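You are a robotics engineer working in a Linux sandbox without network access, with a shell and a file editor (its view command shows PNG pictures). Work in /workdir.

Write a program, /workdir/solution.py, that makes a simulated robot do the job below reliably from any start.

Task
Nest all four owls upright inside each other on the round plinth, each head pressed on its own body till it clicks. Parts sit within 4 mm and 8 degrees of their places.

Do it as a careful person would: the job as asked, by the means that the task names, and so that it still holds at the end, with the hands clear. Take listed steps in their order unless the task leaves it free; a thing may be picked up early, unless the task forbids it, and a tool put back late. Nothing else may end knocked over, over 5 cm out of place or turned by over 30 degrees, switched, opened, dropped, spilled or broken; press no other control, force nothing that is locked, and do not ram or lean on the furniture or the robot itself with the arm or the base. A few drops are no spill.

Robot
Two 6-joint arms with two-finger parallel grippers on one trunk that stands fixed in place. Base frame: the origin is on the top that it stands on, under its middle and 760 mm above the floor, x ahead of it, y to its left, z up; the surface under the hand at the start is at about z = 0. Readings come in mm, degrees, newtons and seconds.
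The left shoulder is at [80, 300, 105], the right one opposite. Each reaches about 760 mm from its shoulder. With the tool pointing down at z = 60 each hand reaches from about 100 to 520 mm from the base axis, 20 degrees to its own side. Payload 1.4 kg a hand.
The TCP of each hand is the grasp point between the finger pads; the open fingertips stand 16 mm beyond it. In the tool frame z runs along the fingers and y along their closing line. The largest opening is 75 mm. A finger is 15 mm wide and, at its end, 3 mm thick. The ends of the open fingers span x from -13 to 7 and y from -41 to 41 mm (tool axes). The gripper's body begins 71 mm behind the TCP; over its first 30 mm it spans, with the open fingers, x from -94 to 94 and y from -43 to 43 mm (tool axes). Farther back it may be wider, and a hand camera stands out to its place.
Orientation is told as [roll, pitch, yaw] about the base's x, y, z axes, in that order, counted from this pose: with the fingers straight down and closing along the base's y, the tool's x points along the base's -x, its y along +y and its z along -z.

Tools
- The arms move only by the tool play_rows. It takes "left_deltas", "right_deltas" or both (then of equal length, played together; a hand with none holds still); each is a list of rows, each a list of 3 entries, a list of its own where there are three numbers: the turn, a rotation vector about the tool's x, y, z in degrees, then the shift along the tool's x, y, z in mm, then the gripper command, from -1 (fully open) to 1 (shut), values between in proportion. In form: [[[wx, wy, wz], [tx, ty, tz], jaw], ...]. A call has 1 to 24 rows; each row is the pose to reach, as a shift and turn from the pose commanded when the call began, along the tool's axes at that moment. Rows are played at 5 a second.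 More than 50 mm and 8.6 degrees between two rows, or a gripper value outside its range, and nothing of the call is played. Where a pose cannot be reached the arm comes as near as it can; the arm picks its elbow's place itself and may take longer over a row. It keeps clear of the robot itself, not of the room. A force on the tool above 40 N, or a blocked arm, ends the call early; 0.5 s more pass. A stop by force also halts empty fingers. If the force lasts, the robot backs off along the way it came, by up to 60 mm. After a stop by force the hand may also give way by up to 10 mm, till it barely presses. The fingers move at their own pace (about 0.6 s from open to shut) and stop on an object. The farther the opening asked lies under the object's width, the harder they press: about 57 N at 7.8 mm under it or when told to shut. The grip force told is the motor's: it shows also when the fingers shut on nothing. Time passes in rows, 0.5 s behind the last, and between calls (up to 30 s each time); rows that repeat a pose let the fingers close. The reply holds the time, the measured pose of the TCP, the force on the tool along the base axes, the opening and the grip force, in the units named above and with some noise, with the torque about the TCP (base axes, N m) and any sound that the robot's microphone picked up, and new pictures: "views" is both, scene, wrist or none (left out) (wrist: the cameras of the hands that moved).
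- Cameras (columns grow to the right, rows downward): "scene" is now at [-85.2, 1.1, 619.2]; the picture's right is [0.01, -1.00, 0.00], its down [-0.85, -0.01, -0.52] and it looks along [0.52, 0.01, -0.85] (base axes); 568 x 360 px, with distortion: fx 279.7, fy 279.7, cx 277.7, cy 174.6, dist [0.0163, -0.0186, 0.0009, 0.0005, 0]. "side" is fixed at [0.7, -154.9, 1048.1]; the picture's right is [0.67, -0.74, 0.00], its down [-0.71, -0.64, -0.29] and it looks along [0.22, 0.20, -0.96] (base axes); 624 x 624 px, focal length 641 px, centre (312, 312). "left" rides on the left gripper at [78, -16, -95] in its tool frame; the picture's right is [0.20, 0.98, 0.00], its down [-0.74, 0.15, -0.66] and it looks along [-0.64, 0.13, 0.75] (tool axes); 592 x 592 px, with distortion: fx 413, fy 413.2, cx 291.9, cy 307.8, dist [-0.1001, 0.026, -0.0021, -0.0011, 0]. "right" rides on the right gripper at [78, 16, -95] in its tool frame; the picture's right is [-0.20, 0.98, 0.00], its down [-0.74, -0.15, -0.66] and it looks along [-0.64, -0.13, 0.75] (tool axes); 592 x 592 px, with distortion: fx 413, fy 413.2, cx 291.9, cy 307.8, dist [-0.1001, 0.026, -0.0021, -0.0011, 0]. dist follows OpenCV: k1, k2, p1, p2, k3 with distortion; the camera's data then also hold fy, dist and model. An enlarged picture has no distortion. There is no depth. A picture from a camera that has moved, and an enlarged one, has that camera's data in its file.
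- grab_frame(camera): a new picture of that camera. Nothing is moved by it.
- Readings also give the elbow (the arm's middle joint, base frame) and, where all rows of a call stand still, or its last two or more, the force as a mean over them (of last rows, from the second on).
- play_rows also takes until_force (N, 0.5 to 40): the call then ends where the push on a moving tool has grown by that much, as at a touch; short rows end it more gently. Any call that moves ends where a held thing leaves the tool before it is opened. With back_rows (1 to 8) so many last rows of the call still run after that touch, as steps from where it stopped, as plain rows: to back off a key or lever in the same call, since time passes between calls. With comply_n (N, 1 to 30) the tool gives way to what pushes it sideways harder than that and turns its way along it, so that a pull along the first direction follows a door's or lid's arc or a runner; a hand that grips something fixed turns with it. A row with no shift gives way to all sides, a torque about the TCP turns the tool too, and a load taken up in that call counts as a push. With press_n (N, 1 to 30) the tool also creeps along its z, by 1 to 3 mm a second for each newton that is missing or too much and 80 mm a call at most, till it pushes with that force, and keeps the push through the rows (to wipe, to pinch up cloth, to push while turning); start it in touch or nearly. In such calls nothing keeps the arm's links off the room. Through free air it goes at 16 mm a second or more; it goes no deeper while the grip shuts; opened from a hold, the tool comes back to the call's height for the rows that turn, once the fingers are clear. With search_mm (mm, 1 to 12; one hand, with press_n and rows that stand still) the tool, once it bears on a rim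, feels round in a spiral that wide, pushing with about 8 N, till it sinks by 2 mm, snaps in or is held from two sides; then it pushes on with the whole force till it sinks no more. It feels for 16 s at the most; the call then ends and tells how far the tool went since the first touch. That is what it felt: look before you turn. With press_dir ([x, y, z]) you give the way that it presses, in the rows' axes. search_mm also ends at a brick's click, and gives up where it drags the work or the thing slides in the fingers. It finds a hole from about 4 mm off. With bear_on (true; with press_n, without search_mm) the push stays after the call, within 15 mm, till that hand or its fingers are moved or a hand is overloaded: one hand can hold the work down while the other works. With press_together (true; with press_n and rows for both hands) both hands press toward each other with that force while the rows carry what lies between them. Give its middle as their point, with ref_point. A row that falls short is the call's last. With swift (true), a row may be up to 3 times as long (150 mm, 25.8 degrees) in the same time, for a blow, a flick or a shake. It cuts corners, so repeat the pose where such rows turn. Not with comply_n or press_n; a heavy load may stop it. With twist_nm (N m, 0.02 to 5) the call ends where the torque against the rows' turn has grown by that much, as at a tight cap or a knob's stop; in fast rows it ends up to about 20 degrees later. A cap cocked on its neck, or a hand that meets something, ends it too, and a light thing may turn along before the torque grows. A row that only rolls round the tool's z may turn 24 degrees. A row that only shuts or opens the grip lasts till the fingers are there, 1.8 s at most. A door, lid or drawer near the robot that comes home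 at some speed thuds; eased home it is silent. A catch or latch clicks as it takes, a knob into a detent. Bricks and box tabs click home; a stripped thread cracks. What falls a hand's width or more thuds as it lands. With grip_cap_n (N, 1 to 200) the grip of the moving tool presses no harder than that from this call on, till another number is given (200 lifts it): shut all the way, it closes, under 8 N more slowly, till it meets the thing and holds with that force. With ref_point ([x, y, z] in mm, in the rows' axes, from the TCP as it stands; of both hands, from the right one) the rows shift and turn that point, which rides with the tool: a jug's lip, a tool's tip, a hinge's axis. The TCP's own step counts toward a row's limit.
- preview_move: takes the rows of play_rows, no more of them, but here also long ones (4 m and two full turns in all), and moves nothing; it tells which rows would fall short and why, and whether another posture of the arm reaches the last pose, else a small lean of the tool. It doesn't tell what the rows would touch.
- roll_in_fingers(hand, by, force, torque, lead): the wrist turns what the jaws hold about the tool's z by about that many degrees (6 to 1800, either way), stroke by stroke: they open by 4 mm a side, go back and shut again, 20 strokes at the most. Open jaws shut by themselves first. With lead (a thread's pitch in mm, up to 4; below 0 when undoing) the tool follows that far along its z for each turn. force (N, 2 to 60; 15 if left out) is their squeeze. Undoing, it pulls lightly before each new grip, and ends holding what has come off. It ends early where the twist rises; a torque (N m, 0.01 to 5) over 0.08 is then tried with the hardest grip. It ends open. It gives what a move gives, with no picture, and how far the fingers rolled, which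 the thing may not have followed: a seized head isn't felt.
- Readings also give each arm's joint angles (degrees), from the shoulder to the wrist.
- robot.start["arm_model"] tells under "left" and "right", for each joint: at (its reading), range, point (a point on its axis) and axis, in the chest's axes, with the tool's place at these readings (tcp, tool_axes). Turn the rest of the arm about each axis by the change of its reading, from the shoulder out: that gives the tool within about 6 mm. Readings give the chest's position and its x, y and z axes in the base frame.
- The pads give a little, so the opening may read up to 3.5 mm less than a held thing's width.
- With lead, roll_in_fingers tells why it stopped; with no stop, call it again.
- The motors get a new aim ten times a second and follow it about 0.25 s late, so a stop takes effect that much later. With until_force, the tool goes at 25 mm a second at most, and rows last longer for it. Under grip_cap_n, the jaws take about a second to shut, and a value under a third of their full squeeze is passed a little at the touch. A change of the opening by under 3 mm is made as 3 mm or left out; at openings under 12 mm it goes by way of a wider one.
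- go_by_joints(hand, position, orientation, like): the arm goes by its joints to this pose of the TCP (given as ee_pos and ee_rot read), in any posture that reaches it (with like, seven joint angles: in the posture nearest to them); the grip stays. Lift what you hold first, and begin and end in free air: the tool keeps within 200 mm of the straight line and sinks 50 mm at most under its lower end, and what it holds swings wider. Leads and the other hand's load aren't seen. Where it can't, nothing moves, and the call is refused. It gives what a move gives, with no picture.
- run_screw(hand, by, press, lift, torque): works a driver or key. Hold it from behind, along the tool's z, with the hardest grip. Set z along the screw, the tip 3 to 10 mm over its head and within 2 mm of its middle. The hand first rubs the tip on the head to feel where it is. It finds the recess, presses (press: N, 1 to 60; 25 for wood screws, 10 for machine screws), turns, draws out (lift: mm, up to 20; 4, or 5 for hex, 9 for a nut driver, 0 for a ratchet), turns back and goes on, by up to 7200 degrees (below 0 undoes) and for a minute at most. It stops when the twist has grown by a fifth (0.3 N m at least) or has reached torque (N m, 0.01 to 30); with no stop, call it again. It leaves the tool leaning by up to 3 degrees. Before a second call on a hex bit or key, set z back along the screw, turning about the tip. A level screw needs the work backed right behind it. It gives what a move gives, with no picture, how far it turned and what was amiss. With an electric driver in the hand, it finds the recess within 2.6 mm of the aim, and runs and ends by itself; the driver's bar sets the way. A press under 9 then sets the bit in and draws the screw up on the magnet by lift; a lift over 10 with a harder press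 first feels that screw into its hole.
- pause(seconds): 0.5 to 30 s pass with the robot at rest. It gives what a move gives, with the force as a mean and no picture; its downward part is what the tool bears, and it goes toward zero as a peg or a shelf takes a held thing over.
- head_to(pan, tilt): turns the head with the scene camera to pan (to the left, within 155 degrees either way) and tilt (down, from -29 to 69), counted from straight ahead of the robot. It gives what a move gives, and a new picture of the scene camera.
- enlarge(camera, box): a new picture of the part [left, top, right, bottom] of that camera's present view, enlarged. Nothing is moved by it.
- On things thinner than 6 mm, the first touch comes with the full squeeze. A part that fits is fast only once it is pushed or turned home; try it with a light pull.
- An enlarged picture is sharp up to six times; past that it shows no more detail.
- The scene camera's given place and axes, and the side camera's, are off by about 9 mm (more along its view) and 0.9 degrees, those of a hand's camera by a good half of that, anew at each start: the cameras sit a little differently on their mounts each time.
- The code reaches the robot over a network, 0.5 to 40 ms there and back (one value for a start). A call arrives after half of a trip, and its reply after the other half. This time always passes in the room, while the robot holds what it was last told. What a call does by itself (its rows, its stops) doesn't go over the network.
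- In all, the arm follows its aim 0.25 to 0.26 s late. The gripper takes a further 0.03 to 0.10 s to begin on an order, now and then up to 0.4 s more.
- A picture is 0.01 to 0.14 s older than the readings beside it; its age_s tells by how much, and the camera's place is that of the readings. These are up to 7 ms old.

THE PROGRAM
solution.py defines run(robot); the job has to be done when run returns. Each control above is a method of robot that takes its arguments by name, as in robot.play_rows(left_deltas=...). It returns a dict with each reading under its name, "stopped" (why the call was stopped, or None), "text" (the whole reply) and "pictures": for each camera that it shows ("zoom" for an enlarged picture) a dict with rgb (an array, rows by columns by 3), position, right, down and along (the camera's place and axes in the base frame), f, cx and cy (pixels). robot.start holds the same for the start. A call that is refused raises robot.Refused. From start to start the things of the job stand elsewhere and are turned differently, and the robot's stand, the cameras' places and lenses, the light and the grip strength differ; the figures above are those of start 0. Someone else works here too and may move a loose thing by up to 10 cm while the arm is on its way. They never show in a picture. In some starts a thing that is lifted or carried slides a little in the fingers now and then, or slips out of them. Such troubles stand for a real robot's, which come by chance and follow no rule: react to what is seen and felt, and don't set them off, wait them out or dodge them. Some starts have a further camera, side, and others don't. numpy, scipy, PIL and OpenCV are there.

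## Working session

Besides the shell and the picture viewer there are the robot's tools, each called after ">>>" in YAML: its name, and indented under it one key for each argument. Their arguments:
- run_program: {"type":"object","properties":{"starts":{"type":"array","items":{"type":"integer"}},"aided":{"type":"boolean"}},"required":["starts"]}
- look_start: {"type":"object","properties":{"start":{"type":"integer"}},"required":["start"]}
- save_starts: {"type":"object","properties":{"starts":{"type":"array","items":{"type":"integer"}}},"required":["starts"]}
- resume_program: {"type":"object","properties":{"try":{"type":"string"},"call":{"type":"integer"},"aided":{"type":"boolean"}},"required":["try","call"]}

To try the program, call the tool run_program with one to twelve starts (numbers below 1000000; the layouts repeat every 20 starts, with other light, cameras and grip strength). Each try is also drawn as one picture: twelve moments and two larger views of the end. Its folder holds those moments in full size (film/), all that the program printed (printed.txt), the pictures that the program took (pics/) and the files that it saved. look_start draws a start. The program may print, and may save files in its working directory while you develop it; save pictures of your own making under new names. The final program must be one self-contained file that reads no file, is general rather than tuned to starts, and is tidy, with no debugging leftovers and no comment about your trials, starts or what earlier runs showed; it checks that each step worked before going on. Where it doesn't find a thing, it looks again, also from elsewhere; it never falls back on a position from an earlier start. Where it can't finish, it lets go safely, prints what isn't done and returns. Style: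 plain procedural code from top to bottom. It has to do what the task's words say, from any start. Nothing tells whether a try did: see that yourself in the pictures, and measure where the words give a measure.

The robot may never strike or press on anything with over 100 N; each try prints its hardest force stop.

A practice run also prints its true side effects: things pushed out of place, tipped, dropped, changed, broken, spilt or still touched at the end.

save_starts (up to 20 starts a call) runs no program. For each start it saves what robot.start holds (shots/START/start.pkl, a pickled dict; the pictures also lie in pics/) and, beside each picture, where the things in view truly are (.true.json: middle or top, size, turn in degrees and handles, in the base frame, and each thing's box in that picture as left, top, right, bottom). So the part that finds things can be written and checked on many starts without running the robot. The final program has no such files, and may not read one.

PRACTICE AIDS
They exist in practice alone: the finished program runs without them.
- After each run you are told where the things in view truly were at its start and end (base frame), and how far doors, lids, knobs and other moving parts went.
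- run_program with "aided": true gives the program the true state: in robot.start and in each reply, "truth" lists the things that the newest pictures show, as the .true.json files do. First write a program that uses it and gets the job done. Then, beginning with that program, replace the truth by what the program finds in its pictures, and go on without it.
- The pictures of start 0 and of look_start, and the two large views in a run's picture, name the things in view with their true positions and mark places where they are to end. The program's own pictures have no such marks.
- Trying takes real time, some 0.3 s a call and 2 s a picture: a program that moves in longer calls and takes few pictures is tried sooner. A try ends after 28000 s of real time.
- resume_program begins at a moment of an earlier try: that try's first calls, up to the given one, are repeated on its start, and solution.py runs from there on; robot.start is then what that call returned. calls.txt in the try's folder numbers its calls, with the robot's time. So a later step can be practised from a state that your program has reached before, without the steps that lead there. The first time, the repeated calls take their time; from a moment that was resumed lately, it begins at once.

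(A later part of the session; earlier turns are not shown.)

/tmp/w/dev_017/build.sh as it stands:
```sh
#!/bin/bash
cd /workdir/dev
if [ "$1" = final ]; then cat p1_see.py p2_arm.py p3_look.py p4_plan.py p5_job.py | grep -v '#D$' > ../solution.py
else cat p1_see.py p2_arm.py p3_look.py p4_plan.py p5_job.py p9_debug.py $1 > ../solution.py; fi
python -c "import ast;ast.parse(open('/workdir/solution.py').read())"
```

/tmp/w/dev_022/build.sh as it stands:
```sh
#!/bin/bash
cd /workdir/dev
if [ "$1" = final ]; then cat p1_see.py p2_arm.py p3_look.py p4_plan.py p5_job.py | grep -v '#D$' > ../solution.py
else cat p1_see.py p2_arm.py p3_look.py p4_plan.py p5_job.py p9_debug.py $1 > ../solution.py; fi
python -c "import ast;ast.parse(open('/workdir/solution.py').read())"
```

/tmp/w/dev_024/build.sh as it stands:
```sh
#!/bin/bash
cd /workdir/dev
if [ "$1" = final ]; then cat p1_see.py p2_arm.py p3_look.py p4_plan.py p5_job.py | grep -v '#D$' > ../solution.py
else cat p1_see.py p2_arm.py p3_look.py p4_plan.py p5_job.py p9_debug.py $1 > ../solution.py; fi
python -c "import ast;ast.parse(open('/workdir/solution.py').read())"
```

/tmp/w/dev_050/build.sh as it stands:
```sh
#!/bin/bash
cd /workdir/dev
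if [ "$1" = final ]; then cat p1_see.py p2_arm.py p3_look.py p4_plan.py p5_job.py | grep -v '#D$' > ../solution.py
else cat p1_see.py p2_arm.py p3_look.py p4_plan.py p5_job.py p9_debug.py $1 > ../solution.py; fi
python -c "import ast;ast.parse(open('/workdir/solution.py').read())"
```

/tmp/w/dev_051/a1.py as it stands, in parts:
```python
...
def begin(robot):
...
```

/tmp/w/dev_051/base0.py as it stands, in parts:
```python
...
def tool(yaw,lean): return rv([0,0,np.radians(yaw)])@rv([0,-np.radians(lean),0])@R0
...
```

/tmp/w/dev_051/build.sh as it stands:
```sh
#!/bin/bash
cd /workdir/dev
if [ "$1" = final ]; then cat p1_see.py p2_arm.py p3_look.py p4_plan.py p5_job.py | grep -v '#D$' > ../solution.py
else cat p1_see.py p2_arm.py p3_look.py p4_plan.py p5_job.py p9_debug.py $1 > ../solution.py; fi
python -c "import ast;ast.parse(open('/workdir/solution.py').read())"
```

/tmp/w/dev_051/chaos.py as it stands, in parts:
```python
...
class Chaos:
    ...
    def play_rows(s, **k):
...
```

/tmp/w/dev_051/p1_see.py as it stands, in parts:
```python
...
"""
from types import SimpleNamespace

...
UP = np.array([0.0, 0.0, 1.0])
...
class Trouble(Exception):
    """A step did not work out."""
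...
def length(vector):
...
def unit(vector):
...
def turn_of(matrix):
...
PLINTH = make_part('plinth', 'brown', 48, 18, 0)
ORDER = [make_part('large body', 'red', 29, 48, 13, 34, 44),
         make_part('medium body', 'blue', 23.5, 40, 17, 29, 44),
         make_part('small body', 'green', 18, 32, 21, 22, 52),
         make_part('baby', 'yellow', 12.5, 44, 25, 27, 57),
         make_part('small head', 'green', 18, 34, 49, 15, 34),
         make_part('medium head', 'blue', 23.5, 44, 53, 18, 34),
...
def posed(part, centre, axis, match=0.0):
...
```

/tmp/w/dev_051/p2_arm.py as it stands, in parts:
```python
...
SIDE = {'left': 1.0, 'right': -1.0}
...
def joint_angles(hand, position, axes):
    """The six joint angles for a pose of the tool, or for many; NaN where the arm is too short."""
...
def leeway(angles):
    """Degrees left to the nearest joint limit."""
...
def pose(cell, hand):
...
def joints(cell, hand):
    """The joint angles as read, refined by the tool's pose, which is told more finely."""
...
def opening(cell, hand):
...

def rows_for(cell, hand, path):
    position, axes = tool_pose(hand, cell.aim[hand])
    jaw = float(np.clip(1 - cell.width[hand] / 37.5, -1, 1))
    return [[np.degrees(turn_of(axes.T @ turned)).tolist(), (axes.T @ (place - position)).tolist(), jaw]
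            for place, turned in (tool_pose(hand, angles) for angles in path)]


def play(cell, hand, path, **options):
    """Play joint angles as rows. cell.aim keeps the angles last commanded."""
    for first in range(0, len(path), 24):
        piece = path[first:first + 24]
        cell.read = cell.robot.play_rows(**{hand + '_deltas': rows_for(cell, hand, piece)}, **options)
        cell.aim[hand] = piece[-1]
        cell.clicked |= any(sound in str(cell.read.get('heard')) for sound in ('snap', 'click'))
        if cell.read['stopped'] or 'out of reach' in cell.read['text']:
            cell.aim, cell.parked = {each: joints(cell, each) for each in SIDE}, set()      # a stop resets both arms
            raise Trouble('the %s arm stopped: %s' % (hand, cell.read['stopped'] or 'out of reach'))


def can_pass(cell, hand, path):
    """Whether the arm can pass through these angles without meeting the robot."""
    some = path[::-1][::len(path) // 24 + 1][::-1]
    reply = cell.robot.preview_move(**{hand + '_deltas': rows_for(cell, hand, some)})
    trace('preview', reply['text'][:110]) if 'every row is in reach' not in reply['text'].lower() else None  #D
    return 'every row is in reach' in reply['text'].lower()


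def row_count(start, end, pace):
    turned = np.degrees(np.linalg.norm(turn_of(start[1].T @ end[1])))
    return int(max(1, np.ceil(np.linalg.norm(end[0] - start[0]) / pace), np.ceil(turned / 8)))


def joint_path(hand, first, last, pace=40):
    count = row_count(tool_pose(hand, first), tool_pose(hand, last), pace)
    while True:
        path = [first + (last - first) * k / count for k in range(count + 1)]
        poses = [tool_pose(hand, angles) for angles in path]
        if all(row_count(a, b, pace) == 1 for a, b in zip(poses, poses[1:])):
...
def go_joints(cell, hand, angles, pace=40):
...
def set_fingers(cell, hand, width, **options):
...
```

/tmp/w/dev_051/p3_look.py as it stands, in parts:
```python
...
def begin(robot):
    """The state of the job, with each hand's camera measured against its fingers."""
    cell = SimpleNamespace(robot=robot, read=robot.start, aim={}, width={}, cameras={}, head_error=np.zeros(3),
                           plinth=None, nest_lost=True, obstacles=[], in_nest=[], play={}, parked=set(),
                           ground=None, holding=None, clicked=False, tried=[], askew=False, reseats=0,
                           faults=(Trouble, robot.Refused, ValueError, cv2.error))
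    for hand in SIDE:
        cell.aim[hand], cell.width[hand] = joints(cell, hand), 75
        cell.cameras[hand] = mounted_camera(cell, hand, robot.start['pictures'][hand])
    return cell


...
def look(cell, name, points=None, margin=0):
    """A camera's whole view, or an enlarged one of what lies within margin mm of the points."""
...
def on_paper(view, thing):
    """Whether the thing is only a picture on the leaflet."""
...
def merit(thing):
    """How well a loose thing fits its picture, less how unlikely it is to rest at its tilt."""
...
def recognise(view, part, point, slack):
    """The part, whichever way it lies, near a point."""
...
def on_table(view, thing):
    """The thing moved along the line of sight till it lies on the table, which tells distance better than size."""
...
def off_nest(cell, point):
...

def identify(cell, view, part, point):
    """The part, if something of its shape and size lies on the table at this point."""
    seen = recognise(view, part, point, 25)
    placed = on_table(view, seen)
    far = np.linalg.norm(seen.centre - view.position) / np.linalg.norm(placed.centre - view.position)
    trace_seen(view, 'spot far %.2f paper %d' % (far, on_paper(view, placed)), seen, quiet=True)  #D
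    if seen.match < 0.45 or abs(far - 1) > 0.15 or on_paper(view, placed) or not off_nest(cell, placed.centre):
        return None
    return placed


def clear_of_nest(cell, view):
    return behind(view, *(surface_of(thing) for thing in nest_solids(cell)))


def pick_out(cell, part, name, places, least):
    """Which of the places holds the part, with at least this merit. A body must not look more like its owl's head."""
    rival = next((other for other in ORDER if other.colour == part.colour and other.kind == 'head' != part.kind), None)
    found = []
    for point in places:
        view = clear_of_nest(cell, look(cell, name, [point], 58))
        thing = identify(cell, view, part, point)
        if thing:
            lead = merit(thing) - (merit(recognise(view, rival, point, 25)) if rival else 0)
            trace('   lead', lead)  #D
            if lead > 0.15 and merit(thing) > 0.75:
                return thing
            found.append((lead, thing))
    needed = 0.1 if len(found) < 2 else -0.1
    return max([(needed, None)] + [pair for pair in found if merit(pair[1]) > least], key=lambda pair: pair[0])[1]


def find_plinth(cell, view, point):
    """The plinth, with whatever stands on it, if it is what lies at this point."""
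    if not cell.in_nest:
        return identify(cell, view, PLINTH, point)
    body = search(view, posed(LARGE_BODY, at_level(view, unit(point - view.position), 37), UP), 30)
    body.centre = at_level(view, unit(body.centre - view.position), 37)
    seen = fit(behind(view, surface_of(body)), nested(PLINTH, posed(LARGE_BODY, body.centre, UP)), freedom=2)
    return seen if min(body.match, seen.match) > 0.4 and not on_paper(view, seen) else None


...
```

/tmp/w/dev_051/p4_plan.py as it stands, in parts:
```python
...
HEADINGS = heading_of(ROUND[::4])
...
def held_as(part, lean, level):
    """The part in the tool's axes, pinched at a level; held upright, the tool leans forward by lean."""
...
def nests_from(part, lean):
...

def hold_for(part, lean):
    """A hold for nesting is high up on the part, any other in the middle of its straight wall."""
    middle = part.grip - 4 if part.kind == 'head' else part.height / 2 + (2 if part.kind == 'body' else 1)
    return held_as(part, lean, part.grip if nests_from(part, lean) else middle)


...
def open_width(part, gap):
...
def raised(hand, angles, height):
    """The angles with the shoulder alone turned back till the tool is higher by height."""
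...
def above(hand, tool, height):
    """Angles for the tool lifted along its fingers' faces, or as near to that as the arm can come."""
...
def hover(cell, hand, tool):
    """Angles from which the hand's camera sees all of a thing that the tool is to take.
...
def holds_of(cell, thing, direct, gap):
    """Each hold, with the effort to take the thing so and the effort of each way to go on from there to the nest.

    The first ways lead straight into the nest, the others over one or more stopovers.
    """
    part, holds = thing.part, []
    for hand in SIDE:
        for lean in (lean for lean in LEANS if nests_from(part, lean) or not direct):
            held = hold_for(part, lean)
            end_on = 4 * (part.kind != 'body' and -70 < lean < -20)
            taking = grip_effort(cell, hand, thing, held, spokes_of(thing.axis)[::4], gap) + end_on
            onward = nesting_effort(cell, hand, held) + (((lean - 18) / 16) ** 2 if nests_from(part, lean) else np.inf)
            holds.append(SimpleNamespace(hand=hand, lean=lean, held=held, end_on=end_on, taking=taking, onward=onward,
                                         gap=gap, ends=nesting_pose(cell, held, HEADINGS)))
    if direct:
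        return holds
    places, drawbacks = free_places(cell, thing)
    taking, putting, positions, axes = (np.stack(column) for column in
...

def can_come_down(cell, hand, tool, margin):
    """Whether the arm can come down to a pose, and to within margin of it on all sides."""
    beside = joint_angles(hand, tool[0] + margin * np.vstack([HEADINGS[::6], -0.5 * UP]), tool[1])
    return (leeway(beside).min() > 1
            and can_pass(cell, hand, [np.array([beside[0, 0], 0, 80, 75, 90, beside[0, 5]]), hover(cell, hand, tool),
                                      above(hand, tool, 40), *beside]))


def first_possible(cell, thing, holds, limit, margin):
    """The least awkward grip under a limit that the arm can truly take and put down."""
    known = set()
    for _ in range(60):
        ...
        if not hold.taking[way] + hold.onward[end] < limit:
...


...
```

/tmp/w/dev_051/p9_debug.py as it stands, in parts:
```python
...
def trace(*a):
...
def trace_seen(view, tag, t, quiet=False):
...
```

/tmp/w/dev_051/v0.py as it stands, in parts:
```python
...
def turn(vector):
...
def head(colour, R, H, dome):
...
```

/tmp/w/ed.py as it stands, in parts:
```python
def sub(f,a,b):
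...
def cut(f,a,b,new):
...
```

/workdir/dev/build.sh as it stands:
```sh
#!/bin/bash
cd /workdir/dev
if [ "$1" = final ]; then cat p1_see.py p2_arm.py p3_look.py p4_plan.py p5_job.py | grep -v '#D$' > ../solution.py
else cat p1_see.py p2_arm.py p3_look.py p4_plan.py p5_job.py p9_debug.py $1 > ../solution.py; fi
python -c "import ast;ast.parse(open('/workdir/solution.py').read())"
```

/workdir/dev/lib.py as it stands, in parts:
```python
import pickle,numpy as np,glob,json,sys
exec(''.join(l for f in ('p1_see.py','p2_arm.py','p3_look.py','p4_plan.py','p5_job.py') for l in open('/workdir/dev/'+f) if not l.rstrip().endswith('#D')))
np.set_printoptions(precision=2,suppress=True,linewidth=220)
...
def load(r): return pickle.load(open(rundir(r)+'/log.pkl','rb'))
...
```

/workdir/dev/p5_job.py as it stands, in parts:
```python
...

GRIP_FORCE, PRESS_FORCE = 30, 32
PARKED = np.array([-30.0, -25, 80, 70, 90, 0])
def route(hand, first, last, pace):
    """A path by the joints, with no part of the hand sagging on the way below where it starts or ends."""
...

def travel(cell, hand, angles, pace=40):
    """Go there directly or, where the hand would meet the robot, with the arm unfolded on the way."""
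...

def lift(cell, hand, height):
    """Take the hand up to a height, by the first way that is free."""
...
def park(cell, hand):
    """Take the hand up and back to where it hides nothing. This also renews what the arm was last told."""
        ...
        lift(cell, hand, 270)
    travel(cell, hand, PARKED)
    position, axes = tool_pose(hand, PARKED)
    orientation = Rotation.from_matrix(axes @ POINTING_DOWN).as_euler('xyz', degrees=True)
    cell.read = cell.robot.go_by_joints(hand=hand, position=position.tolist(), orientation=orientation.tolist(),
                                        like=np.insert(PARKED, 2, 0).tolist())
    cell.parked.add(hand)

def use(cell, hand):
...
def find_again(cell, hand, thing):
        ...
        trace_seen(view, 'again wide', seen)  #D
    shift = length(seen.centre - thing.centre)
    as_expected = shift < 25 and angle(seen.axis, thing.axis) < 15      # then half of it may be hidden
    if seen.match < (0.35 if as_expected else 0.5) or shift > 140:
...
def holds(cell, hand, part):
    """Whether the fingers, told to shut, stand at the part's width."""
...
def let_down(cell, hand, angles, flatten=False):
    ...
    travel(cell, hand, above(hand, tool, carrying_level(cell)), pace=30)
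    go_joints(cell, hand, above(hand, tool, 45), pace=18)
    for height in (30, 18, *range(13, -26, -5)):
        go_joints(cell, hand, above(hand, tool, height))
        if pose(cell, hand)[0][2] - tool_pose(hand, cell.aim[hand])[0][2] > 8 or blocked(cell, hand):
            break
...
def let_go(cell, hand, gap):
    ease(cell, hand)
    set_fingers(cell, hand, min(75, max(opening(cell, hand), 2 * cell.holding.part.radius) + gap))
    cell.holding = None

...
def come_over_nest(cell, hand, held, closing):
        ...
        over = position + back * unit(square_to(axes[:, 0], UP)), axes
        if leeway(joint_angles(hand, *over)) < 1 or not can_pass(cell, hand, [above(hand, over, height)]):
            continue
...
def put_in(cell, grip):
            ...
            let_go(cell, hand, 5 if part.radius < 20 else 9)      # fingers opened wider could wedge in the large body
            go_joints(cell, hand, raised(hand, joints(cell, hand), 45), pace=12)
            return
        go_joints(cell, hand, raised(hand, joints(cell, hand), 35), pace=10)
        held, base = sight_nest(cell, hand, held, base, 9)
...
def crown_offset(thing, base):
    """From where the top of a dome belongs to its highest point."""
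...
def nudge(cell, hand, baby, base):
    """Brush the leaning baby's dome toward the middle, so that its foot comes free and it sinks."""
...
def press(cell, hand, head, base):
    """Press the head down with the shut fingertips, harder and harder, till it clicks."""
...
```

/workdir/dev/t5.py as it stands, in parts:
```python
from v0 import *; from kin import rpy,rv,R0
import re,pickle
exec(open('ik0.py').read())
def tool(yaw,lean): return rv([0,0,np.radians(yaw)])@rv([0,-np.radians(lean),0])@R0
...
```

```bash
cd /workdir/dev; sed -n 345,660p p5_job.py; cat p9_debug.py; cat /tmp/w/x_res.py /tmp/w/ed.py
```

```text
            trace('steer to', level, 'by', way)  #D
            held, base = sight_nest(cell, hand, held, base, 4)
            way = way_to(cell, hand, point_of(held, 0), base, level, offset)[1]
            if np.linalg.norm(way[:2]) < (0.8 if part.kind == 'head' or part.radius > 20 else 1.5):
                break
        tilt = angle(moved(held, *pose(cell, hand)).axis, base.axis)
        if np.linalg.norm(way[:2]) > 3.5 or way[2] < -5 or tilt > 7 + 0.25 * (level - last):
            return held, base, False
    return held, base, True


def facing_pose(hand, point, spot):
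    """The most upright pose, as joint angles, that has a spot given in the tool's axes at a point."""
    poses = []
    for lean in range(11, 45, 3):
        for roll in (0, -40, 40, -80, 80):
            closing = turn(UP * np.radians(roll)) @ np.cross(UP, outward(hand, point))
            axes = tool_for(posed(PLINTH, point, UP), held_as(PLINTH, lean, 0), closing)[1]
            angles = joint_angles(hand, point - axes @ spot, axes)
            if leeway(angles) > 6 and own_room(hand, (point - axes @ spot, axes)) > 20:
                poses.append((lean + abs(roll) / 4, angles))
    if not poses:
        raise Trouble('the nest is out of reach')
    return min(poses, key=lambda pair: pair[0])[1]


def nest_view(cell, hand, part, slack):
    """Go to where the hand's camera looks into the nest, which may hold this part by now, and return its view."""
    use(cell, hand)
    level = max(top_of(cell), part.seat + part.height)
    distance = level + 15
    spot = np.array([45 - 0.35 * distance, 0, distance])
    travel(cell, hand, facing_pose(hand, point_of(cell.plinth, 50), spot), pace=25)
    return look(cell, hand, [point_of(cell.plinth, 5), point_of(cell.plinth, level)], slack + 37)


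def face_nest(cell, hand, part, slack):
    """A view into the nest, and what the part is to stand in."""
    view = nest_view(cell, hand, part, slack)
    if part is LARGE_BODY:
        body = search(view, nested(part, cell.plinth), slack, 30)
        base = find_base(cell, behind(view, surface_of(body)) if body.match > 0.4 else view, cell.plinth, slack)
    else:
        base = find_base(cell, view, nested(LARGE_BODY, cell.plinth), slack, part)
    if abs(point_of(base, -base.part.seat)[2]) > 25:
        raise NestLost('the %s is not at the height of the plinth' % base.part.name)
    correct_head(cell, nested(PLINTH, base).centre - cell.plinth.centre)
    return view, base


def inspect(cell, hand, part):
    """Look into the nest. Returns what bears the part, the part as it shows there, and whether it is in its place."""
    try:
        view, base = face_nest(cell, hand, part, 25)
    except NestLost:
        face_nest(cell, hand, part, 70)
        view, base = face_nest(cell, hand, part, 25)
    if part is LARGE_BODY:
        seen = search(view, nested(part, base), 25, 30)
    else:
        cell.askew = off_seat(cell, view, base, cell.in_nest + [part])
        if cell.askew and cell.reseats < 4:
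            raise Trouble('the large body stands askew')
        view = behind(view, surface_of(base)) if part is LARGE_HEAD else view
        view.bodies = bodies_round(cell, part, base)
        seen = fit(view, nested(part, base), (4, 3, 3, 2, 2, 1.2, 1), 3 if part.kind == 'head' else 2)
        if part.kind == 'head':
            tilted = fit(view, seen)
            seen = tilted if tilted.match > seen.match + 0.1 else seen
        elif part.kind == 'baby' and seen.match < 0.7:
            leaning = locate(view, nested(part, base), 20, 30)
            seen = leaning if leaning.match > seen.match + 0.2 else seen
    seated = in_place(seen, base)
    trace_nest(view, seen, base, 'inspect seated %d' % seated)  #D
    if not seated and part is not LARGE_BODY:
        loose = locate(view, nested(part, base), 35, 90)      # in shape, the large body passes for a nearer small one
        if paint_on(view, loose, part.colour) >= paint_on(view, loose, base.part.colour):
            seen = best_of([seen, loose])
        seated = in_place(seen, base)
        trace_nest(view, seen, base, 'loose seated %d' % seated)  #D
    if seated and part.kind != 'head':
        if part.kind == 'baby':
            view = behind(view, surface_of(seen)[surface_of(seen)[:, 2] > seen.centre[2] + 5])
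        view.bodies = [base]
        for body in (body for body in ORDER[1:3] if body in cell.in_nest + [part]):
            ring = fit(view, nested(body, base), (3, 3, 2, 2, 1.2, 1), 2)
            if ring.match > 0.5:
                cell.play[body.name] = ring.centre - nested(body, base).centre
            trace('   play', body.name, ring.centre - nested(body, base).centre, ring.match)  #D
    return base, seen, seated


def in_place(seen, base):
    part, off = seen.part, seen.centre - nested(seen.part, base).centre
    return (seen.match > 0.5 and length(square_to(off, base.axis)) < (2.5 if part in OUTERMOST else 5)
            and abs(off @ base.axis) < (8 if part.kind == 'head' else 4) and angle(seen.axis, base.axis) < 8)


def off_seat(cell, view, body, parts):
    """Whether the large body, with these parts in it, clearly does not stand in the plinth's hollow."""
    view = behind(view, *(surface_of(nested(part, body)) for part in parts))
    plinth = best_of([fit(view, nested(PLINTH, body)), search(view, cell.plinth, 35)])
    trace_nest(view, body, plinth, 'seat')  #D
    return min(body.match, plinth.match) > 0.55 and not in_place(body, plinth)


def reseat(cell, parts):
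    """If the large body stands askew on the plinth, lift it with these parts in it and set it down straight."""
    cell.askew, cell.reseats = False, cell.reseats + 1
    view = nest_view(cell, 'left' if cell.plinth.centre[1] > 0 else 'right', parts[-1], 35)
    body = search(view, nested(LARGE_OWL if LARGE_HEAD in parts else LARGE_BODY, cell.plinth), 35, 30)
    if angle(body.axis, UP) > 35 or not off_seat(cell, view, body, parts):
        return
    known, cell.in_nest = cell.in_nest, parts
    try:
        grip = take(cell, body)
        cell.in_nest, cell.play = [], {}
        put_in(cell, grip)
    finally:
        cell.in_nest = known
    lift(cell, grip.hand, 160)


def crown_offset(thing, base):
    """From where the top of a dome belongs to its highest point."""
    part = thing.part
    crown = point_of(thing, part.height - 0.9 * part.radius) + base.axis * 0.9 * part.radius
    return crown - point_of(base, part.seat + part.height - base.part.seat)


def point_at(cell, hand, part, base, offset):
    """Bring the shut fingertips over a spot at an offset from where the part's top belongs. Returns the base anew."""
    set_fingers(cell, hand, 0, grip_cap_n=GRIP_FORCE)
    for height in (22, 9):
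        here, way = way_to(cell, hand, FINGERTIP, base, part.seat + part.height, offset)
        go_joints(cell, hand, raised(hand, facing_pose(hand, here + way, FINGERTIP), height), pace=15)
        view = look(cell, hand, [base.centre, here + way], 42)
        base = find_base(cell, view, base, 4, part)
        trace_seen(view, 'base', base)  #D
    return base


def nudge(cell, hand, baby, base):
    """Brush the leaning baby's dome toward the middle, so that its foot comes free and it sinks."""
    part, offset = baby.part, crown_offset(baby, base)
    side, level = unit(square_to(offset, base.axis)), max(offset @ base.axis - 7, -1)
    base = point_at(cell, hand, part, base, 32 * side + (level + 3) * base.axis)
    for far in (32, 24, 17, 10):
        here, way = way_to(cell, hand, FINGERTIP, base, part.seat + part.height + level, far * side)
        steer(cell, hand, FINGERTIP, here + way, 1.5, 4)
        trace_seen(look(cell, hand, [baby.centre], 60), 'nudged', baby, quiet=True)  #D
    go_joints(cell, hand, raised(hand, joints(cell, hand), 35), pace=12)


def press(cell, hand, head, base):
    """Press the head down with the shut fingertips, harder and harder, till it clicks."""
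    part, offset = head.part, crown_offset(head, base)
    base = point_at(cell, hand, part, base, offset)
    here, way = way_to(cell, hand, FINGERTIP, base, part.seat + part.height + 2.5, offset)
    miss = steer(cell, hand, FINGERTIP, here + way, 0.8)
    trace('tip miss', miss)  #D
    lower_by_shoulder(cell, hand, FINGERTIP, 2 - miss[2])
    start = joints(cell, hand)
    lead = np.degrees(np.degrees(-jacobian(hand, start, FINGERTIP)[2]) / STIFFNESS)
    for force in range(5, PRESS_FORCE + 1, 3):
        heard = cell.clicked
        go_joints(cell, hand, start + lead * force + STICKS * [0, 1, 1, 0, 0, 0], pace=10)
        slip = pose(cell, hand)[0] - tool_pose(hand, start)[0]
        trace('press', force, cell.read[hand + '_wrist_force'], 'slip', slip, 'CLICK' * cell.clicked)  #D
        if heard or np.linalg.norm(slip[:2]) > 9:
            break
    trace_seen(look(cell, hand, [head.centre], 60), 'pressed', head, quiet=True)  #D
    go_joints(cell, hand, start, pace=10)
    go_joints(cell, hand, raised(hand, start, 35), pace=12)


# ---------------------------------------------------------------- the job

def lookout(heading, roll):
    """Joint angles that hold a hand high over the table."""
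    return np.array([heading, -15, 95, 86, 90, roll], float)


def check_camera(cell, hand):
    """Where the fingers have not shown clearly, measure the hand's camera again over other ground."""
    for heading, roll in ((45, 0), (45, 60), (10, -60)):
        if cell.cameras[hand].match < 0.8:
            use(cell, hand)
            travel(cell, hand, lookout(heading, roll))
            picture = cell.robot.grab_frame(camera=hand)['pictures'][hand]
            cell.cameras[hand] = best_of([cell.cameras[hand], mounted_camera(cell, hand, picture)])


def find_loose(cell, part, misses):
    """Look for the part on the table with the head. After a miss, also to the sides and with the other cameras;
    after two, a poorer likeness will do."""
    widely, least = misses > 0, 0.62 if misses < 2 else 0.45
    for hand in SIDE:
        park(cell, hand)
    looks = [('scene', 25), ('scene', -25)] * widely + [('scene', 0)]
    for name, pan in looks + [('side', 0)] * (widely and 'side' in cell.robot.start['pictures']):
        reply = cell.robot.head_to(pan=pan, tilt=58) if name == 'scene' else cell.robot.grab_frame(camera=name)
        cell.cameras[name] = make_view(reply['pictures'][name], table_colour(reply['pictures'][name]))
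        cell.cameras[name].position += cell.head_error * (name == 'scene')
        thing = survey(cell, part, name, least)
        if thing:
            return thing
    for hand in SIDE if widely else ():
        use(cell, hand)
        for heading, roll in ((0, 90), (35, 90), (70, 90), (35, 0), (35, -90), (0, -90)):
            travel(cell, hand, lookout(heading, roll))
            thing = survey(cell, part, hand, least)
            if thing:
                return thing
    return None


def recover(cell):
    """Put back what is still held, and clear the hands."""
    for attempt in range(3):
        try:
            if cell.holding:
                hand, taken_at = cell.holding.hand, cell.holding.taken_at
                lifted = pose(cell, hand)[0][2] > tool_pose(hand, taken_at)[0][2] + 5
                if lifted and holds(cell, hand, cell.holding.part) and attempt == 0:
                    lift(cell, hand, carrying_level(cell) + 30)
                    let_down(cell, hand, taken_at)
                else:
                    let_go(cell, hand, 5)
            for hand in SIDE:
                park(cell, hand)
            return
        except cell.faults as trouble:
            print('while clearing the hands: %s' % trouble)


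def make_sure(cell, part, swap):
    """Inspect the part in the nest and help it home, with the nearer hand or else the other.

    Returns whether it is done, and where it shows.
    """
    busy = [hand for hand in SIDE if hand not in cell.parked and SIDE[hand] * cell.plinth.centre[1] > -35]
    hand = busy[0] if busy else 'left' if (cell.plinth.centre[1] > 0) != swap else 'right'
    base, seen, seated = inspect(cell, hand, part)
    for _ in range(3):
        if part.kind == 'head' and seated and not cell.clicked:
            press(cell, hand, seen, base)
        elif part.kind == 'baby' and not seated and seen.match > 0.5 and length(crown_offset(seen, base)) < 18:
            nudge(cell, hand, seen, base)
        else:
            break
        base, seen, seated = inspect(cell, hand, part)
    if part.kind == 'head' and seated and not cell.clicked:
        raise Trouble('it has not clicked')
    return seated or part.kind == 'head' and cell.clicked, seen if seen.match > 0.5 else None


def nest_part(cell, part):
    """Bring one part into its place, looking anew after each thing that goes wrong. Returns whether it is there."""
    thing, put, swap, misses = None, False, False, 0
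    cell.clicked, cell.tried, cell.reseats = False, [], 0
    for _ in range(16):
        try:
            if thing is None and (cell.nest_lost or not put):
                thing = find_loose(cell, part, misses)
                misses = 0 if thing else misses + 1
            if cell.askew and cell.in_nest and cell.reseats < 4:
                reseat(cell, cell.in_nest + [part] * (put and not thing))
            if thing:
                misses = min(misses, 1)
                grip, thing, put, misses = take(cell, thing), None, False, 0
                if grip.stopover:
                    stop_over(cell, grip)
                    cell.tried.pop()
                    continue
                put_in(cell, grip)
                put = True
            if cell.plinth is None:
                raise NestLost('the plinth is not to be seen')
            done, thing = make_sure(cell, part, swap)
            if done:
                return True
            put = False
            print('%s: it is not in its place' % part.name)
        except cell.faults as trouble:
            print('%s: %s' % (part.name, trouble))
            trace('TROUBLE', trouble, *([] if isinstance(trouble, Trouble) else [__import__('traceback').format_exc().replace('\n', ' ')]))  #D
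            if isinstance(trouble, NestLost):
                cell.nest_lost = cell.askew = True
            thing, swap = None, put and not swap
            recover(cell)
        if misses > 2:
            break
    return False


def run(robot):
    cell = begin(robot)
    for hand in SIDE:
        try:
            check_camera(cell, hand)
        except cell.faults as trouble:
            print('while measuring the %s camera: %s' % (hand, trouble))
    for part in ORDER:
        trace('=====', part.name, cell.read['clock'])  #D
        if not nest_part(cell, part):
            break
        cell.in_nest.append(part)
    recover(cell)
    left = [part.name for part in ORDER if part not in cell.in_nest] + ['seating on the plinth'] * bool(cell.askew)
    print('Not done: ' + ', '.join(left) if left else 'All four owls are nested, and each head has clicked.')




import pickle
np.set_printoptions(precision=2, suppress=True, linewidth=200)
DBG = SimpleNamespace(calls=[], seen=[], n=0, keys=None, truth={}, draw=True)
def fmt(x):
    if isinstance(x, np.ndarray): return '[' + ' '.join(('%.2f' if np.abs(x).max() <= 1.001 else '%.1f') % v for v in x.ravel()) + ']'
    if isinstance(x, float): return '%.2f' % x
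    if isinstance(x, tuple): return ' '.join(map(fmt, x))
    return str(x)
def trace(*a):
    with open('trace.txt', 'a') as f: f.write('%d ' % DBG.n + ' '.join(map(fmt, a)) + '\n')
def overlay(view, tag, things):
    DBG.seen.append((DBG.n, tag, {k: getattr(view, k) for k in ('position', 'axes', 'focal', 'middle', 'table')}, [(t.part.name, t.centre, t.axis, t.match) for t in things]))
    if not DBG.draw: return
    if getattr(DBG, 'at', None) != DBG.n: DBG.img = np.ascontiguousarray(np.clip(view.rgb, 0, 255).astype(np.uint8)); DBG.at = DBG.n
    img = DBG.img
    for t in things:
        if t.match < 0.3: continue
        p, n, k = edges_of(view, t); s = scale_at(view, t.centre)
        m, c = seek_edges(view, t.part.colour, p, n, k, 1, s)
        for q, ok, vis in zip(project(view, p), (np.abs(m) < max(0.3, 0.9 / s)) & (c > 0.5), unhidden(view, p)):
            if vis: cv2.circle(img, (int(q[0] * 4), int(q[1] * 4)), 4, (0, 255, 255) if ok else (255, 0, 255), -1, cv2.LINE_AA, 2)
    cv2.putText(img, '%d %s' % (DBG.n, tag[:22]), (4, 22), 0, 0.7, (255, 255, 255), 2)
    cv2.imwrite('v%03d.jpg' % DBG.n, img[..., ::-1])
def tilt_of(t): return '%.0f' % angle(t.axis, UP)
def trace_seen(view, tag, t, quiet=False):
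    overlay(view, tag, [t])
    if not quiet or t.match > 0.4: trace('  ', tag, t.part.name, t.centre, t.axis, 'm', t.match)
def trace_nest(view, t, base, tag='nest'):
    overlay(view, tag, [t, base]); off = point_of(t, 0) - point_of(base, -base.part.seat)
    trace('  ', tag, 'foot %.1f' % (off @ base.axis), 'off', square_to(off, base.axis)[:2], 'tilt %.1f' % angle(t.axis, base.axis), 'm', t.match, base.match, 'base', base.centre, base.axis[:2])
def trace_things(things):
    for t in things:
        true = DBG.truth.get(t.part.name)
        trace('  thing', t.part.name, t.centre.round(), 'tilt', tilt_of(t), 'm', t.match, *(['true', true['centre'], true['tilt']] if true else []))
class Logged:
    def __init__(s, robot): s.robot = robot; s.start = robot.start; s.Refused = robot.Refused; DBG.keys = set(robot.start); DBG.calls.append(('start', {}, s.strip(robot.start)))
    def strip(s, r): return {**{k: v for k, v in r.items() if k != 'pictures'}, 'pictures': {c: {k: v for k, v in p.items() if k != 'rgb'} for c, p in r.get('pictures', {}).items()}}
    def __getattr__(s, name):
        def call(**k):
            DBG.n += 1
            try: r = getattr(s.robot, name)(**k)
            except s.Refused as e: DBG.calls.append((name, k, str(e))); trace('REFUSED', name, e); raise
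            DBG.calls.append((name, k, s.strip(r)))
            for t in r.get('truth', []): DBG.truth[t['name'].replace('owl ', '').replace(' owl', '')] = t
            if 'clock' in r:
                odd = [l for l in r['text'].split('\n') if l.split(':')[0] not in DBG.keys and 'joints allow' not in l and 'mean force' not in l and 'stops so far' not in l and 'picture' not in l.lower() and l.strip()]
                if odd and name == 'play_rows': trace('TEXT', str(odd)[:300])
            return r
        return call
real_run = run
def run(robot):
    try: real_run(Logged(robot))
    finally: pickle.dump((DBG.calls, DBG.seen), open('log.pkl', 'wb'))


def real_run(robot):
    pictures = {h: robot.grab_frame(camera=h)['pictures'][h] for h in SIDE}
    robot.start = dict(robot.pause(seconds=0.5), pictures=pictures)
    cell = begin(robot); cell.in_nest = ORDER[:DONE]
    for hand in SIDE: park(cell, hand)
    for hand in SIDE:
        cell.cameras[hand].match = 0
        check_camera(cell, hand)
    for part in ORDER[DONE:UPTO]:
        trace('=====', part.name)
        if not nest_part(cell, part): break
        cell.in_nest.append(part)
    recover(cell)
    print([p.name for p in cell.in_nest])
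def sub(f,a,b):
    f='/workdir/dev/'+f; s=open(f).read(); assert s.count(a)==1,(f,a,s.count(a)); open(f,'w').write(s.replace(a,b))
def cut(f,a,b,new):
    f='/workdir/dev/'+f; s=open(f).read(); i=s.index(a); j=s.index(b,i) if b else len(s); open(f,'w').write(s[:i]+new+s[j:])
```

```bash
cd /workdir; ls runs | tail -20; python - <<'E'
import pickle,glob,re,collections
seen=collections.Counter(); ex={}
for f in sorted(glob.glob('runs/04[5-9]*/log.pkl')+glob.glob('runs/05*/log.pkl')):
    calls,_=pickle.load(open(f,'rb'))
    for n,k,r in calls:
        if n=='preview_move' and isinstance(r,dict):
            t=re.sub(r'-?[\d.]+','N',r['text'])
            key=t[:90]
            seen[key]+=1; ex[key]=(r['text'],[x for x in r if x not in('text','pictures')])
for k,c in seen.most_common(9): print(c,ex[k][0][:900],ex[k][1],'\n')
E
```

```text
050_start2064
050_start2085
050_start2106
050_start2128
050_start2149
050_start2170
050_start2192
051_start3000
051_start3011
051_start3033
051_start3054
051_start3075
051_start3097
051_start3118
051_start3139
051_start3143
051_start3164
051_start3196
051_start3209
052_start3075
1218 every row is in reach ['stopped', 'every row is in reach', 'truth'] 

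12 left hand would fall short: row 1 (row 1: joint 4 at its end (1 is at the shoulder); short by 398.0 mm and 61.0 degrees; another posture of the arm reaches the last pose) ['stopped', 'left hand would fall short', 'truth'] 

11 left hand would fall short: row 1, 2 (row 1: joint 4 at its end (1 is at the shoulder); short by 453.0 mm and 60.0 degrees; another posture of the arm reaches the last pose) ['stopped', 'left hand would fall short', 'truth'] 

6 right hand would fall short: row 16 (row 16: joint 4 at its end (1 is at the shoulder); short by 12.0 mm and 277.0 degrees; another posture of the arm reaches the last pose) ['stopped', 'right hand would fall short'] 

5 left hand would fall short: row 3, 4, 5, 6, 7, 8 (row 3: the arm would meet the robot's body; short by 48.0 mm and 12.0 degrees; another posture of the arm reaches the last pose) ['stopped', 'left hand would fall short'] 

4 left hand would fall short: row 4, 5, 6, 7, 8 (row 4: the arm would meet the other arm; short by 45.0 mm and 0.0 degrees; no clear posture reaches the last pose from here; it does with the tool turned by [-17.0, 14.0, -20.0] degrees about the base axes) ['stopped', 'left hand would fall short'] 

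4 left hand would fall short: row 2, 3, 4, 5, 6, 7, 8 (row 2: the arm would meet the other arm; short by 44.0 mm and 6.0 degrees; no clear posture reaches the last pose from here; it does with the tool turned by [-26.0, 9.0, -13.0] degrees about the base axes) ['stopped', 'left hand would fall short'] 

4 right hand would fall short: row 1, 2, 3, 4, 5, 6, 7, 8 (row 1: joint 4 at its end (1 is at the shoulder); short by 480.0 mm and 147.0 degrees; another posture of the arm reaches the last pose) ['stopped', 'right hand would fall short'] 

2 left hand would fall short: row 4, 5, 6, 7 (row 4: the arm would meet the robot's body; short by 6.0 mm and 3.0 degrees; no clear posture reaches the last pose from here; it does with the tool turned by [0.0, 15.0, -3.0] degrees about the base axes) ['stopped', 'left hand would fall short'] 
```

```bash
cd /workdir; cat > /tmp/w/e1.py <<'E'
exec(open('/tmp/w/ed.py').read())
# rows with unwrapped rotation vectors; common reply handling
cut('p2_arm.py','def rows_for(','def row_count(','''def rows_for(cell, hand, path):
    position, axes = tool_pose(hand, cell.aim[hand])
    rows, spin, jaw = [], np.zeros(3), float(np.clip(1 - cell.width[hand] / 37.5, -1, 1))
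    for place, turned in (tool_pose(hand, angles) for angles in path):
        short = np.degrees(turn_of(axes.T @ turned))
        long = short - 360 * unit(short)
        spin = short if length(short - spin) <= length(long - spin) else long
        rows.append([spin.tolist(), (axes.T @ (place - position)).tolist(), jaw])
    return rows


def note(cell, hand, angles, reply):
    """Take in the reply to a move to these angles. cell.aim keeps the angles last commanded."""
    cell.read, cell.aim[hand] = reply, angles
    cell.clicked |= any(sound in str(reply.get('heard')) for sound in ('snap', 'click'))
    if reply['stopped'] or 'out of reach' in reply['text']:
        cell.aim, cell.parked = {each: joints(cell, each) for each in SIDE}, set()      # a stop resets both arms
        raise Trouble('the %s arm stopped: %s' % (hand, reply['stopped'] or 'out of reach'))


def play(cell, hand, path, **options):
    """Play joint angles as rows."""
    for first in range(0, len(path), 24):
        piece = path[first:first + 24]
        note(cell, hand, piece[-1], cell.robot.play_rows(**{hand + '_deltas': rows_for(cell, hand, piece)}, **options))


def can_pass(cell, hand, path, lead_in=()):
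    """Whether the arm can pass through these angles without meeting the robot. The lead-in need not be free."""
    some = path[::-1][::len(path) // 24 + 1][::-1]
    verdict = cell.robot.preview_move(**{hand + '_deltas': rows_for(cell, hand, [*lead_in, *some])})['text']
    trace('preview', len(lead_in), verdict[:150]) if 'every row is in reach' not in verdict else None  #D
    short_rows = [int(row) for row in re.findall(r'\\d+', verdict.split('(')[0])]
    return 'every row is in reach' in verdict or max(short_rows, default=np.inf) <= len(lead_in)


''')
sub('p1_see.py','from types import SimpleNamespace','import re\nfrom types import SimpleNamespace')
cut('p4_plan.py','def can_come_down(','def first_possible(','''def unfolded(angles):
    """The arm at the same heading and roll, with the hand high up and far from the robot."""
    return np.array([angles[0], 0, 80, 75, 90, angles[5]])


def can_come_down(cell, hand, tool, margin):
    """Whether the arm can come down to a pose, and to within margin of it on all sides."""
    beside = joint_angles(hand, tool[0] + margin * np.vstack([HEADINGS[::6], -0.5 * UP]), tool[1])
    if leeway(beside).min() <= 1:
        return False
    stops = [cell.aim[hand], unfolded(cell.aim[hand]), unfolded(beside[0]), hover(cell, hand, tool)]
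    lead_in = [a + (b - a) * k / 5 for a, b in zip(stops, stops[1:]) for k in range(5)]
    return can_pass(cell, hand, [stops[-1], above(hand, tool, 40), *beside], lead_in)


''')
cut('p5_job.py','def travel(','def lift(','''def way_there(cell, hand, angles, pace=40):
    """A direct path or, where the hand would meet the robot, one with the arm unfolded on the way; else None."""
    first, last = unfolded(cell.aim[hand]), unfolded(angles)
    for stops in ([], [last], [first], [first, last]):
        stops = [cell.aim[hand], *stops, angles]
        path = [at for a, b in zip(stops, stops[1:]) for at in route(hand, a, b, pace)]
        if can_pass(cell, hand, path):
            return path
    return None


def travel(cell, hand, angles, pace=40):
    path = way_there(cell, hand, angles, pace)
    if path is None:
        raise Trouble('the %s hand has no way there' % hand)
    play(cell, hand, path)
    if length(pose(cell, hand)[0] - tool_pose(hand, angles)[0]) > 16:
        raise Trouble('something is in the way of the %s hand' % hand)


''')
sub('p5_job.py','''    travel(cell, hand, PARKED)
''','''    play(cell, hand, way_there(cell, hand, PARKED) or [])
''')
sub('p5_job.py','''    cell.read = cell.robot.go_by_joints(hand=hand, position=position.tolist(), orientation=orientation.tolist(),
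                                        like=np.insert(PARKED, 2, 0).tolist())
''','''    reply = cell.robot.go_by_joints(hand=hand, position=position.tolist(), orientation=orientation.tolist(),
                                    like=np.insert(PARKED, 2, 0).tolist())
    note(cell, hand, PARKED, reply)
''')
sub('p5_job.py','''not can_pass(cell, hand, [above(hand, over, height)]):''','''not way_there(cell, hand, above(hand, over, height), 30):''')
sub('p5_job.py','''    go_joints(cell, hand, above(hand, tool, 45), pace=18)
    for height in (30, 18, *range(13, -26, -5)):
        go_joints(cell, hand, above(hand, tool, height))
''','''    for height in (45, 30, 18, *range(13, -26, -5)):
        if not holds(cell, hand, cell.holding.part):
            raise Trouble('the %s is no longer in the fingers' % cell.holding.part.name)
        go_joints(cell, hand, above(hand, tool, height), pace=18)
''')
sub('p5_job.py','''    set_fingers(cell, hand, min(75, max(opening(cell, hand), 2 * cell.holding.part.radius) + gap))
''','''    width = 2 * cell.holding.part.radius if holds(cell, hand, cell.holding.part) else 0
    set_fingers(cell, hand, min(75, max(opening(cell, hand), width) + gap))
''')
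sub('p5_job.py','for _ in range(16):','for _ in range(30):')
E
python /tmp/w/e1.py
python - <<'E'
import pickle,glob,re,collections
seen=collections.Counter(); ex={}
for f in sorted(glob.glob('/workdir/runs/04[5-9]*/log.pkl')+glob.glob('/workdir/runs/05*/log.pkl')):
    calls,_=pickle.load(open(f,'rb'))
    for n,k,r in calls:
        if n=='go_by_joints':
            if isinstance(r,dict):
                t='|'.join(l for l in r['text'].split('\n') if not re.match('(left_|right_|clock|chest|head)',l))
                key=re.sub(r'-?[\d.]+','N',t)+str(r['stopped'])
            else: key=t=r
            seen[key]+=1; ex[key]=t
for k,c in seen.most_common(9): print(c,ex[k][:500],'\n')
E
grep -h "277.0 deg\|323.0 deg" runs/*/trace.txt | head -3; grep -l "short by 12.0 mm and 277" runs/*/trace.txt
```

```text
172  
```

```bash
cd /workdir; cat > /tmp/w/extra.py <<'E'


def real_run(robot):
    cell = begin(robot)
    hand = 'right'
    use(cell, hand)
    travel(cell, hand, np.array([10, 0, 80, 75, 90, 105.0]))
    path = joint_path(hand, cell.aim[hand], np.array([30, 0, 80, 75, 90, -100.0]))
    print(len(path))
    rows = rows_for(cell, hand, path[::-1][::2][::-1])
    print([round(float(length(np.array(r[0])))) for r in rows])
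    print('unwrapped', robot.preview_move(right_deltas=rows)['text'])
    wr = [[np.degrees(turn_of(turn(np.radians(r[0])))).tolist(), r[1], r[2]] for r in rows]
    print('wrapped', robot.preview_move(right_deltas=wr)['text'])
    path = [np.array([10, 0, 80, 75, 90, 105.0 - 8.3 * k]) for k in range(1, 25)]
    play(cell, hand, path)
    print(joints(cell, hand), path[-1], cell.read['clock'])
    park(cell, hand)
    print(joints(cell, hand))
E
dev/build.sh /tmp/w/extra.py
```

```text
(no output)
```

>>> run_program:
  starts: [0]
  aided: true

```text
start 0: the program ran to its end; ended at 19 s after 15 calls; force stops 0; side effects: none; picture: runs/053_start0/film.png
truly, at the start (base frame, mm): large owl body middle [348.0, -235.0, 32.0], turned -105.0 degrees; medium owl body middle [228.0, -101.0, 28.0], turned 88.0 degrees; small owl body middle [326.0, -101.0, 24.0], turned 38.0 degrees; baby owl middle [280.0, -195.0, 30.0], turned 149.0 degrees; large owl head middle [257.0, 287.0, 34.0], turned -105.0 degrees; medium owl head middle [282.0, 110.0, 26.0], turned -64.0 degrees; small owl head middle [202.0, 154.0, 25.0], turned -10.0 degrees; milk jug middle [445.0, 405.0, 50.0], turned -170.0 degrees; owl body board middle [300.0, -185.0, 4.0], turned -90.0 degrees; teapot lid middle [599.0, 283.0, 129.0], turned 110.0 degrees; leaflet middle [585.0, -210.0, 133.0], turned -90.0 degrees; teapot middle [600.0, 280.0, 59.0], turned 110.0 degrees; owl head board middle [223.0, 213.0, 4.0], turned -83.0 degrees; poetry book middle [350.0, -510.0, 33.0], turned 85.0 degrees; travel book middle [350.0, -510.0, 12.0], turned 98.0 degrees; sugar bowl lid middle [530.0, 80.0, 76.0], turned 90.0 degrees
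truly, at the end (base frame, mm): large owl body middle [348.0, -235.0, 32.0], turned -105.0 degrees; medium owl body middle [228.0, -101.0, 28.0], turned 88.0 degrees; small owl body middle [326.0, -101.0, 24.0], turned 38.0 degrees; baby owl middle [280.0, -195.0, 30.0], turned 149.0 degrees; large owl head middle [257.0, 287.0, 34.0], turned -105.0 degrees; medium owl head middle [282.0, 110.0, 26.0], turned -64.0 degrees; small owl head middle [202.0, 154.0, 25.0], turned -10.0 degrees; kettle lid middle [534.0, 546.0, 215.0], turned to -0.0 degrees (shut 0.0, open 82.0); water jug middle [290.0, 620.0, 105.0], turned 110.0 degrees; milk jug middle [445.0, 405.0, 50.0], turned -170.0 degrees; poetry book middle [350.0, -510.0, 33.0], turned 85.0 degrees; travel book middle [350.0, -510.0, 12.0], turned 98.0 degrees; kettle middle [507.0, 553.0, 114.0], turned 165.0 degrees; owl head board middle [223.0, 213.0, 4.0], turned -83.0 degrees; teapot lid middle [599.0, 283.0, 129.0], turned 110.0 degrees; owl body board middle [300.0, -185.0, 4.0], turned -90.0 degrees
truly, parts that move: kettle lid turns from 0 (shut) to 82 (open) degrees: -0 at the start, -0 to -0 on the way, -0 at the end
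28
[16, 32, 48, 64, 80, 96, 112, 128, 143, 159, 175, 191, 207, 223]
unwrapped every row is in reach
wrapped right hand would fall short: row 12, 13, 14 (row 12: joint 6 at its end (1 is at the shoulder); short by 6.0 mm and 159.0 degrees; another posture of the arm reaches the last pose)
[ 10.13   0.5   79.6   75.24  90.14 -93.77] [ 10.    0.   80.   75.   90.  -94.2] 13.6
[-29.94 -24.87  79.83  70.34  90.27   0.26]
```

```bash
cd /workdir; cat > /tmp/w/e2.py <<'E'
exec(open('/tmp/w/ed.py').read())
cut('p3_look.py','def identify(','def clear_of_nest(','''def truly_there(cell, view, seen):
    """What was seen, set on the table, if it has the size for that and is neither a picture nor in the nest."""
    placed = on_table(view, seen)
    far = np.linalg.norm(seen.centre - view.position) / np.linalg.norm(placed.centre - view.position)
    trace_seen(view, 'spot far %.2f paper %d' % (far, on_paper(view, placed)), seen, quiet=True)  #D
    if seen.match < 0.45 or abs(far - 1) > 0.15 or on_paper(view, placed) or not off_nest(cell, placed.centre):
        return None
    return placed


''')
sub('p3_look.py','return identify(cell, view, PLINTH, point)','return truly_there(cell, view, recognise(view, PLINTH, point, 25))')
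cut('p3_look.py','def pick_out(','def find_plinth(','''def rival_of(part):
    """The head that a body may be mistaken for."""
    return next((other for other in ORDER if other.colour == part.colour and other.kind == 'head' != part.kind), None)


def pick_out(cell, part, name, places, least):
    """Which of the places holds the part, with at least this merit.

    From afar an upturned body may pass for a head. Of the two, the body is the one that looks less like a head.
    """
    rival, found = rival_of(part), []
    for point in places:
        if cell.rival_at is not None and length((point - cell.rival_at)[:2]) < part.radius + 10:
            continue
        view = clear_of_nest(cell, look(cell, name, [point], 58))
        seen, other = recognise(view, part, point, 25), rival and recognise(view, rival, point, 25)
        lead = merit(seen) - (merit(other) if other else 0)
        thing = truly_there(cell, view, other if other and lead < -0.1 else seen)
        trace('   lead', lead)  #D
        if thing and lead > 0.15 and merit(thing) > 0.75:
            return thing
        if thing and merit(thing) > least:
            found.append((lead, thing if thing.part is part else posed(part, thing.centre, -thing.axis)))
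    lead, thing = max(found, key=lambda pair: pair[0], default=(0, None))
    both = cell.rival_at is not None or any(length(other.centre - thing.centre) > 30 for _, other in found)
    return thing if lead > 0.1 or both else None


''')
sub('p3_look.py','''ground=None, holding=None, clicked=False, tried=[], askew=False, reseats=0,''','''ground=None, holding=None, clicked=False, tried=[], askew=False, reseats=0, rival_at=None,''')
sub('p5_job.py','''    cell.clicked, cell.tried, cell.reseats = False, [], 0
''','''    cell.clicked, cell.tried, cell.reseats, cell.rival_at = False, [], 0, None
''')
sub('p5_job.py','''    shift = length(seen.centre - thing.centre)
    as_expected''','''    if rival_of(thing.part) and merit(seen) < 0.8:
        other = recognise(view, rival_of(thing.part), seen.centre, 15)
        trace_seen(view, 'rival', other)  #D
        if merit(other) > max(merit(seen) + 0.15, 0.7):
            cell.rival_at = other.centre
            raise Trouble('that is the ' + other.part.name)
    shift = length(seen.centre - thing.centre)
    as_expected''')
# release, light press, higher regrip
sub('p5_job.py','''            go_joints(cell, hand, raised(hand, joints(cell, hand), 45), pace=12)
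            return
''','''            go_joints(cell, hand, raised(hand, cell.aim[hand], 10), pace=12)
            trace('released', pose(cell, hand)[0])  #D
            set_fingers(cell, hand, open_width(part, 16))
            go_joints(cell, hand, raised(hand, cell.aim[hand], 35), pace=12)
            return
''')
sub('p5_job.py','''        if done:
            let_go(''','''        if done:
            trace('release', pose(cell, hand)[0])  #D
            let_go(''')
sub('p5_job.py','''def press(cell, hand, head, base):
    """Press the head down with the shut fingertips, harder and harder, till it clicks."""''','''def press(cell, hand, head, base, most):
    """Press the head down with the shut fingertips, harder and harder up to a force, till it clicks."""''')
sub('p5_job.py','range(5, PRESS_FORCE + 1, 3)','range(5, most + 1, 3)')
sub('p5_job.py','GRIP_FORCE, PRESS_FORCE = 30, 32','GRIP_FORCE, PRESS_FORCE, RIGHTING_FORCE = 30, 32, 11')
cut('p5_job.py','''    for _ in range(3):
        if part.kind == 'head' and seated and not cell.clicked:''','''        else:
            break
        base, seen, seated = inspect''','''    for attempt in range(4):
        crown_off = length(crown_offset(seen, base)) if seen.match > 0.5 else np.inf
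        if part.kind == 'head' and not cell.clicked and (seated or attempt == 0 and crown_off < 9):
            press(cell, hand, seen, base, PRESS_FORCE if seated else RIGHTING_FORCE)
        elif part.kind == 'baby' and not seated and crown_off < 18:
            nudge(cell, hand, seen, base)
''')
sub('p4_plan.py','''def hold_for(part, lean):''','''def hold_for(part, lean, higher=0):''')
sub('p4_plan.py','''    return held_as(part, lean, part.grip if nests_from(part, lean) else middle)''','''    return held_as(part, lean, (part.grip if nests_from(part, lean) else middle) + higher)''')
sub('p4_plan.py','''    part, holds = thing.part, []
''','''    part, holds = thing.part, []
    higher = 4 * (part.kind == 'head' and not off_nest(cell, thing.centre))      # to clear the large body's lip
''')
sub('p4_plan.py','''            held = hold_for(part, lean)
            end_on''','''            held = hold_for(part, lean, higher)
            end_on''')
E
python /tmp/w/e2.py; grep -n "identify" dev/p*.py; (echo "DONE=0;UPTO=1"; cat /tmp/w/x_res.py) > /tmp/w/extra.py; dev/build.sh /tmp/w/extra.py
```

```text
(no output)
```

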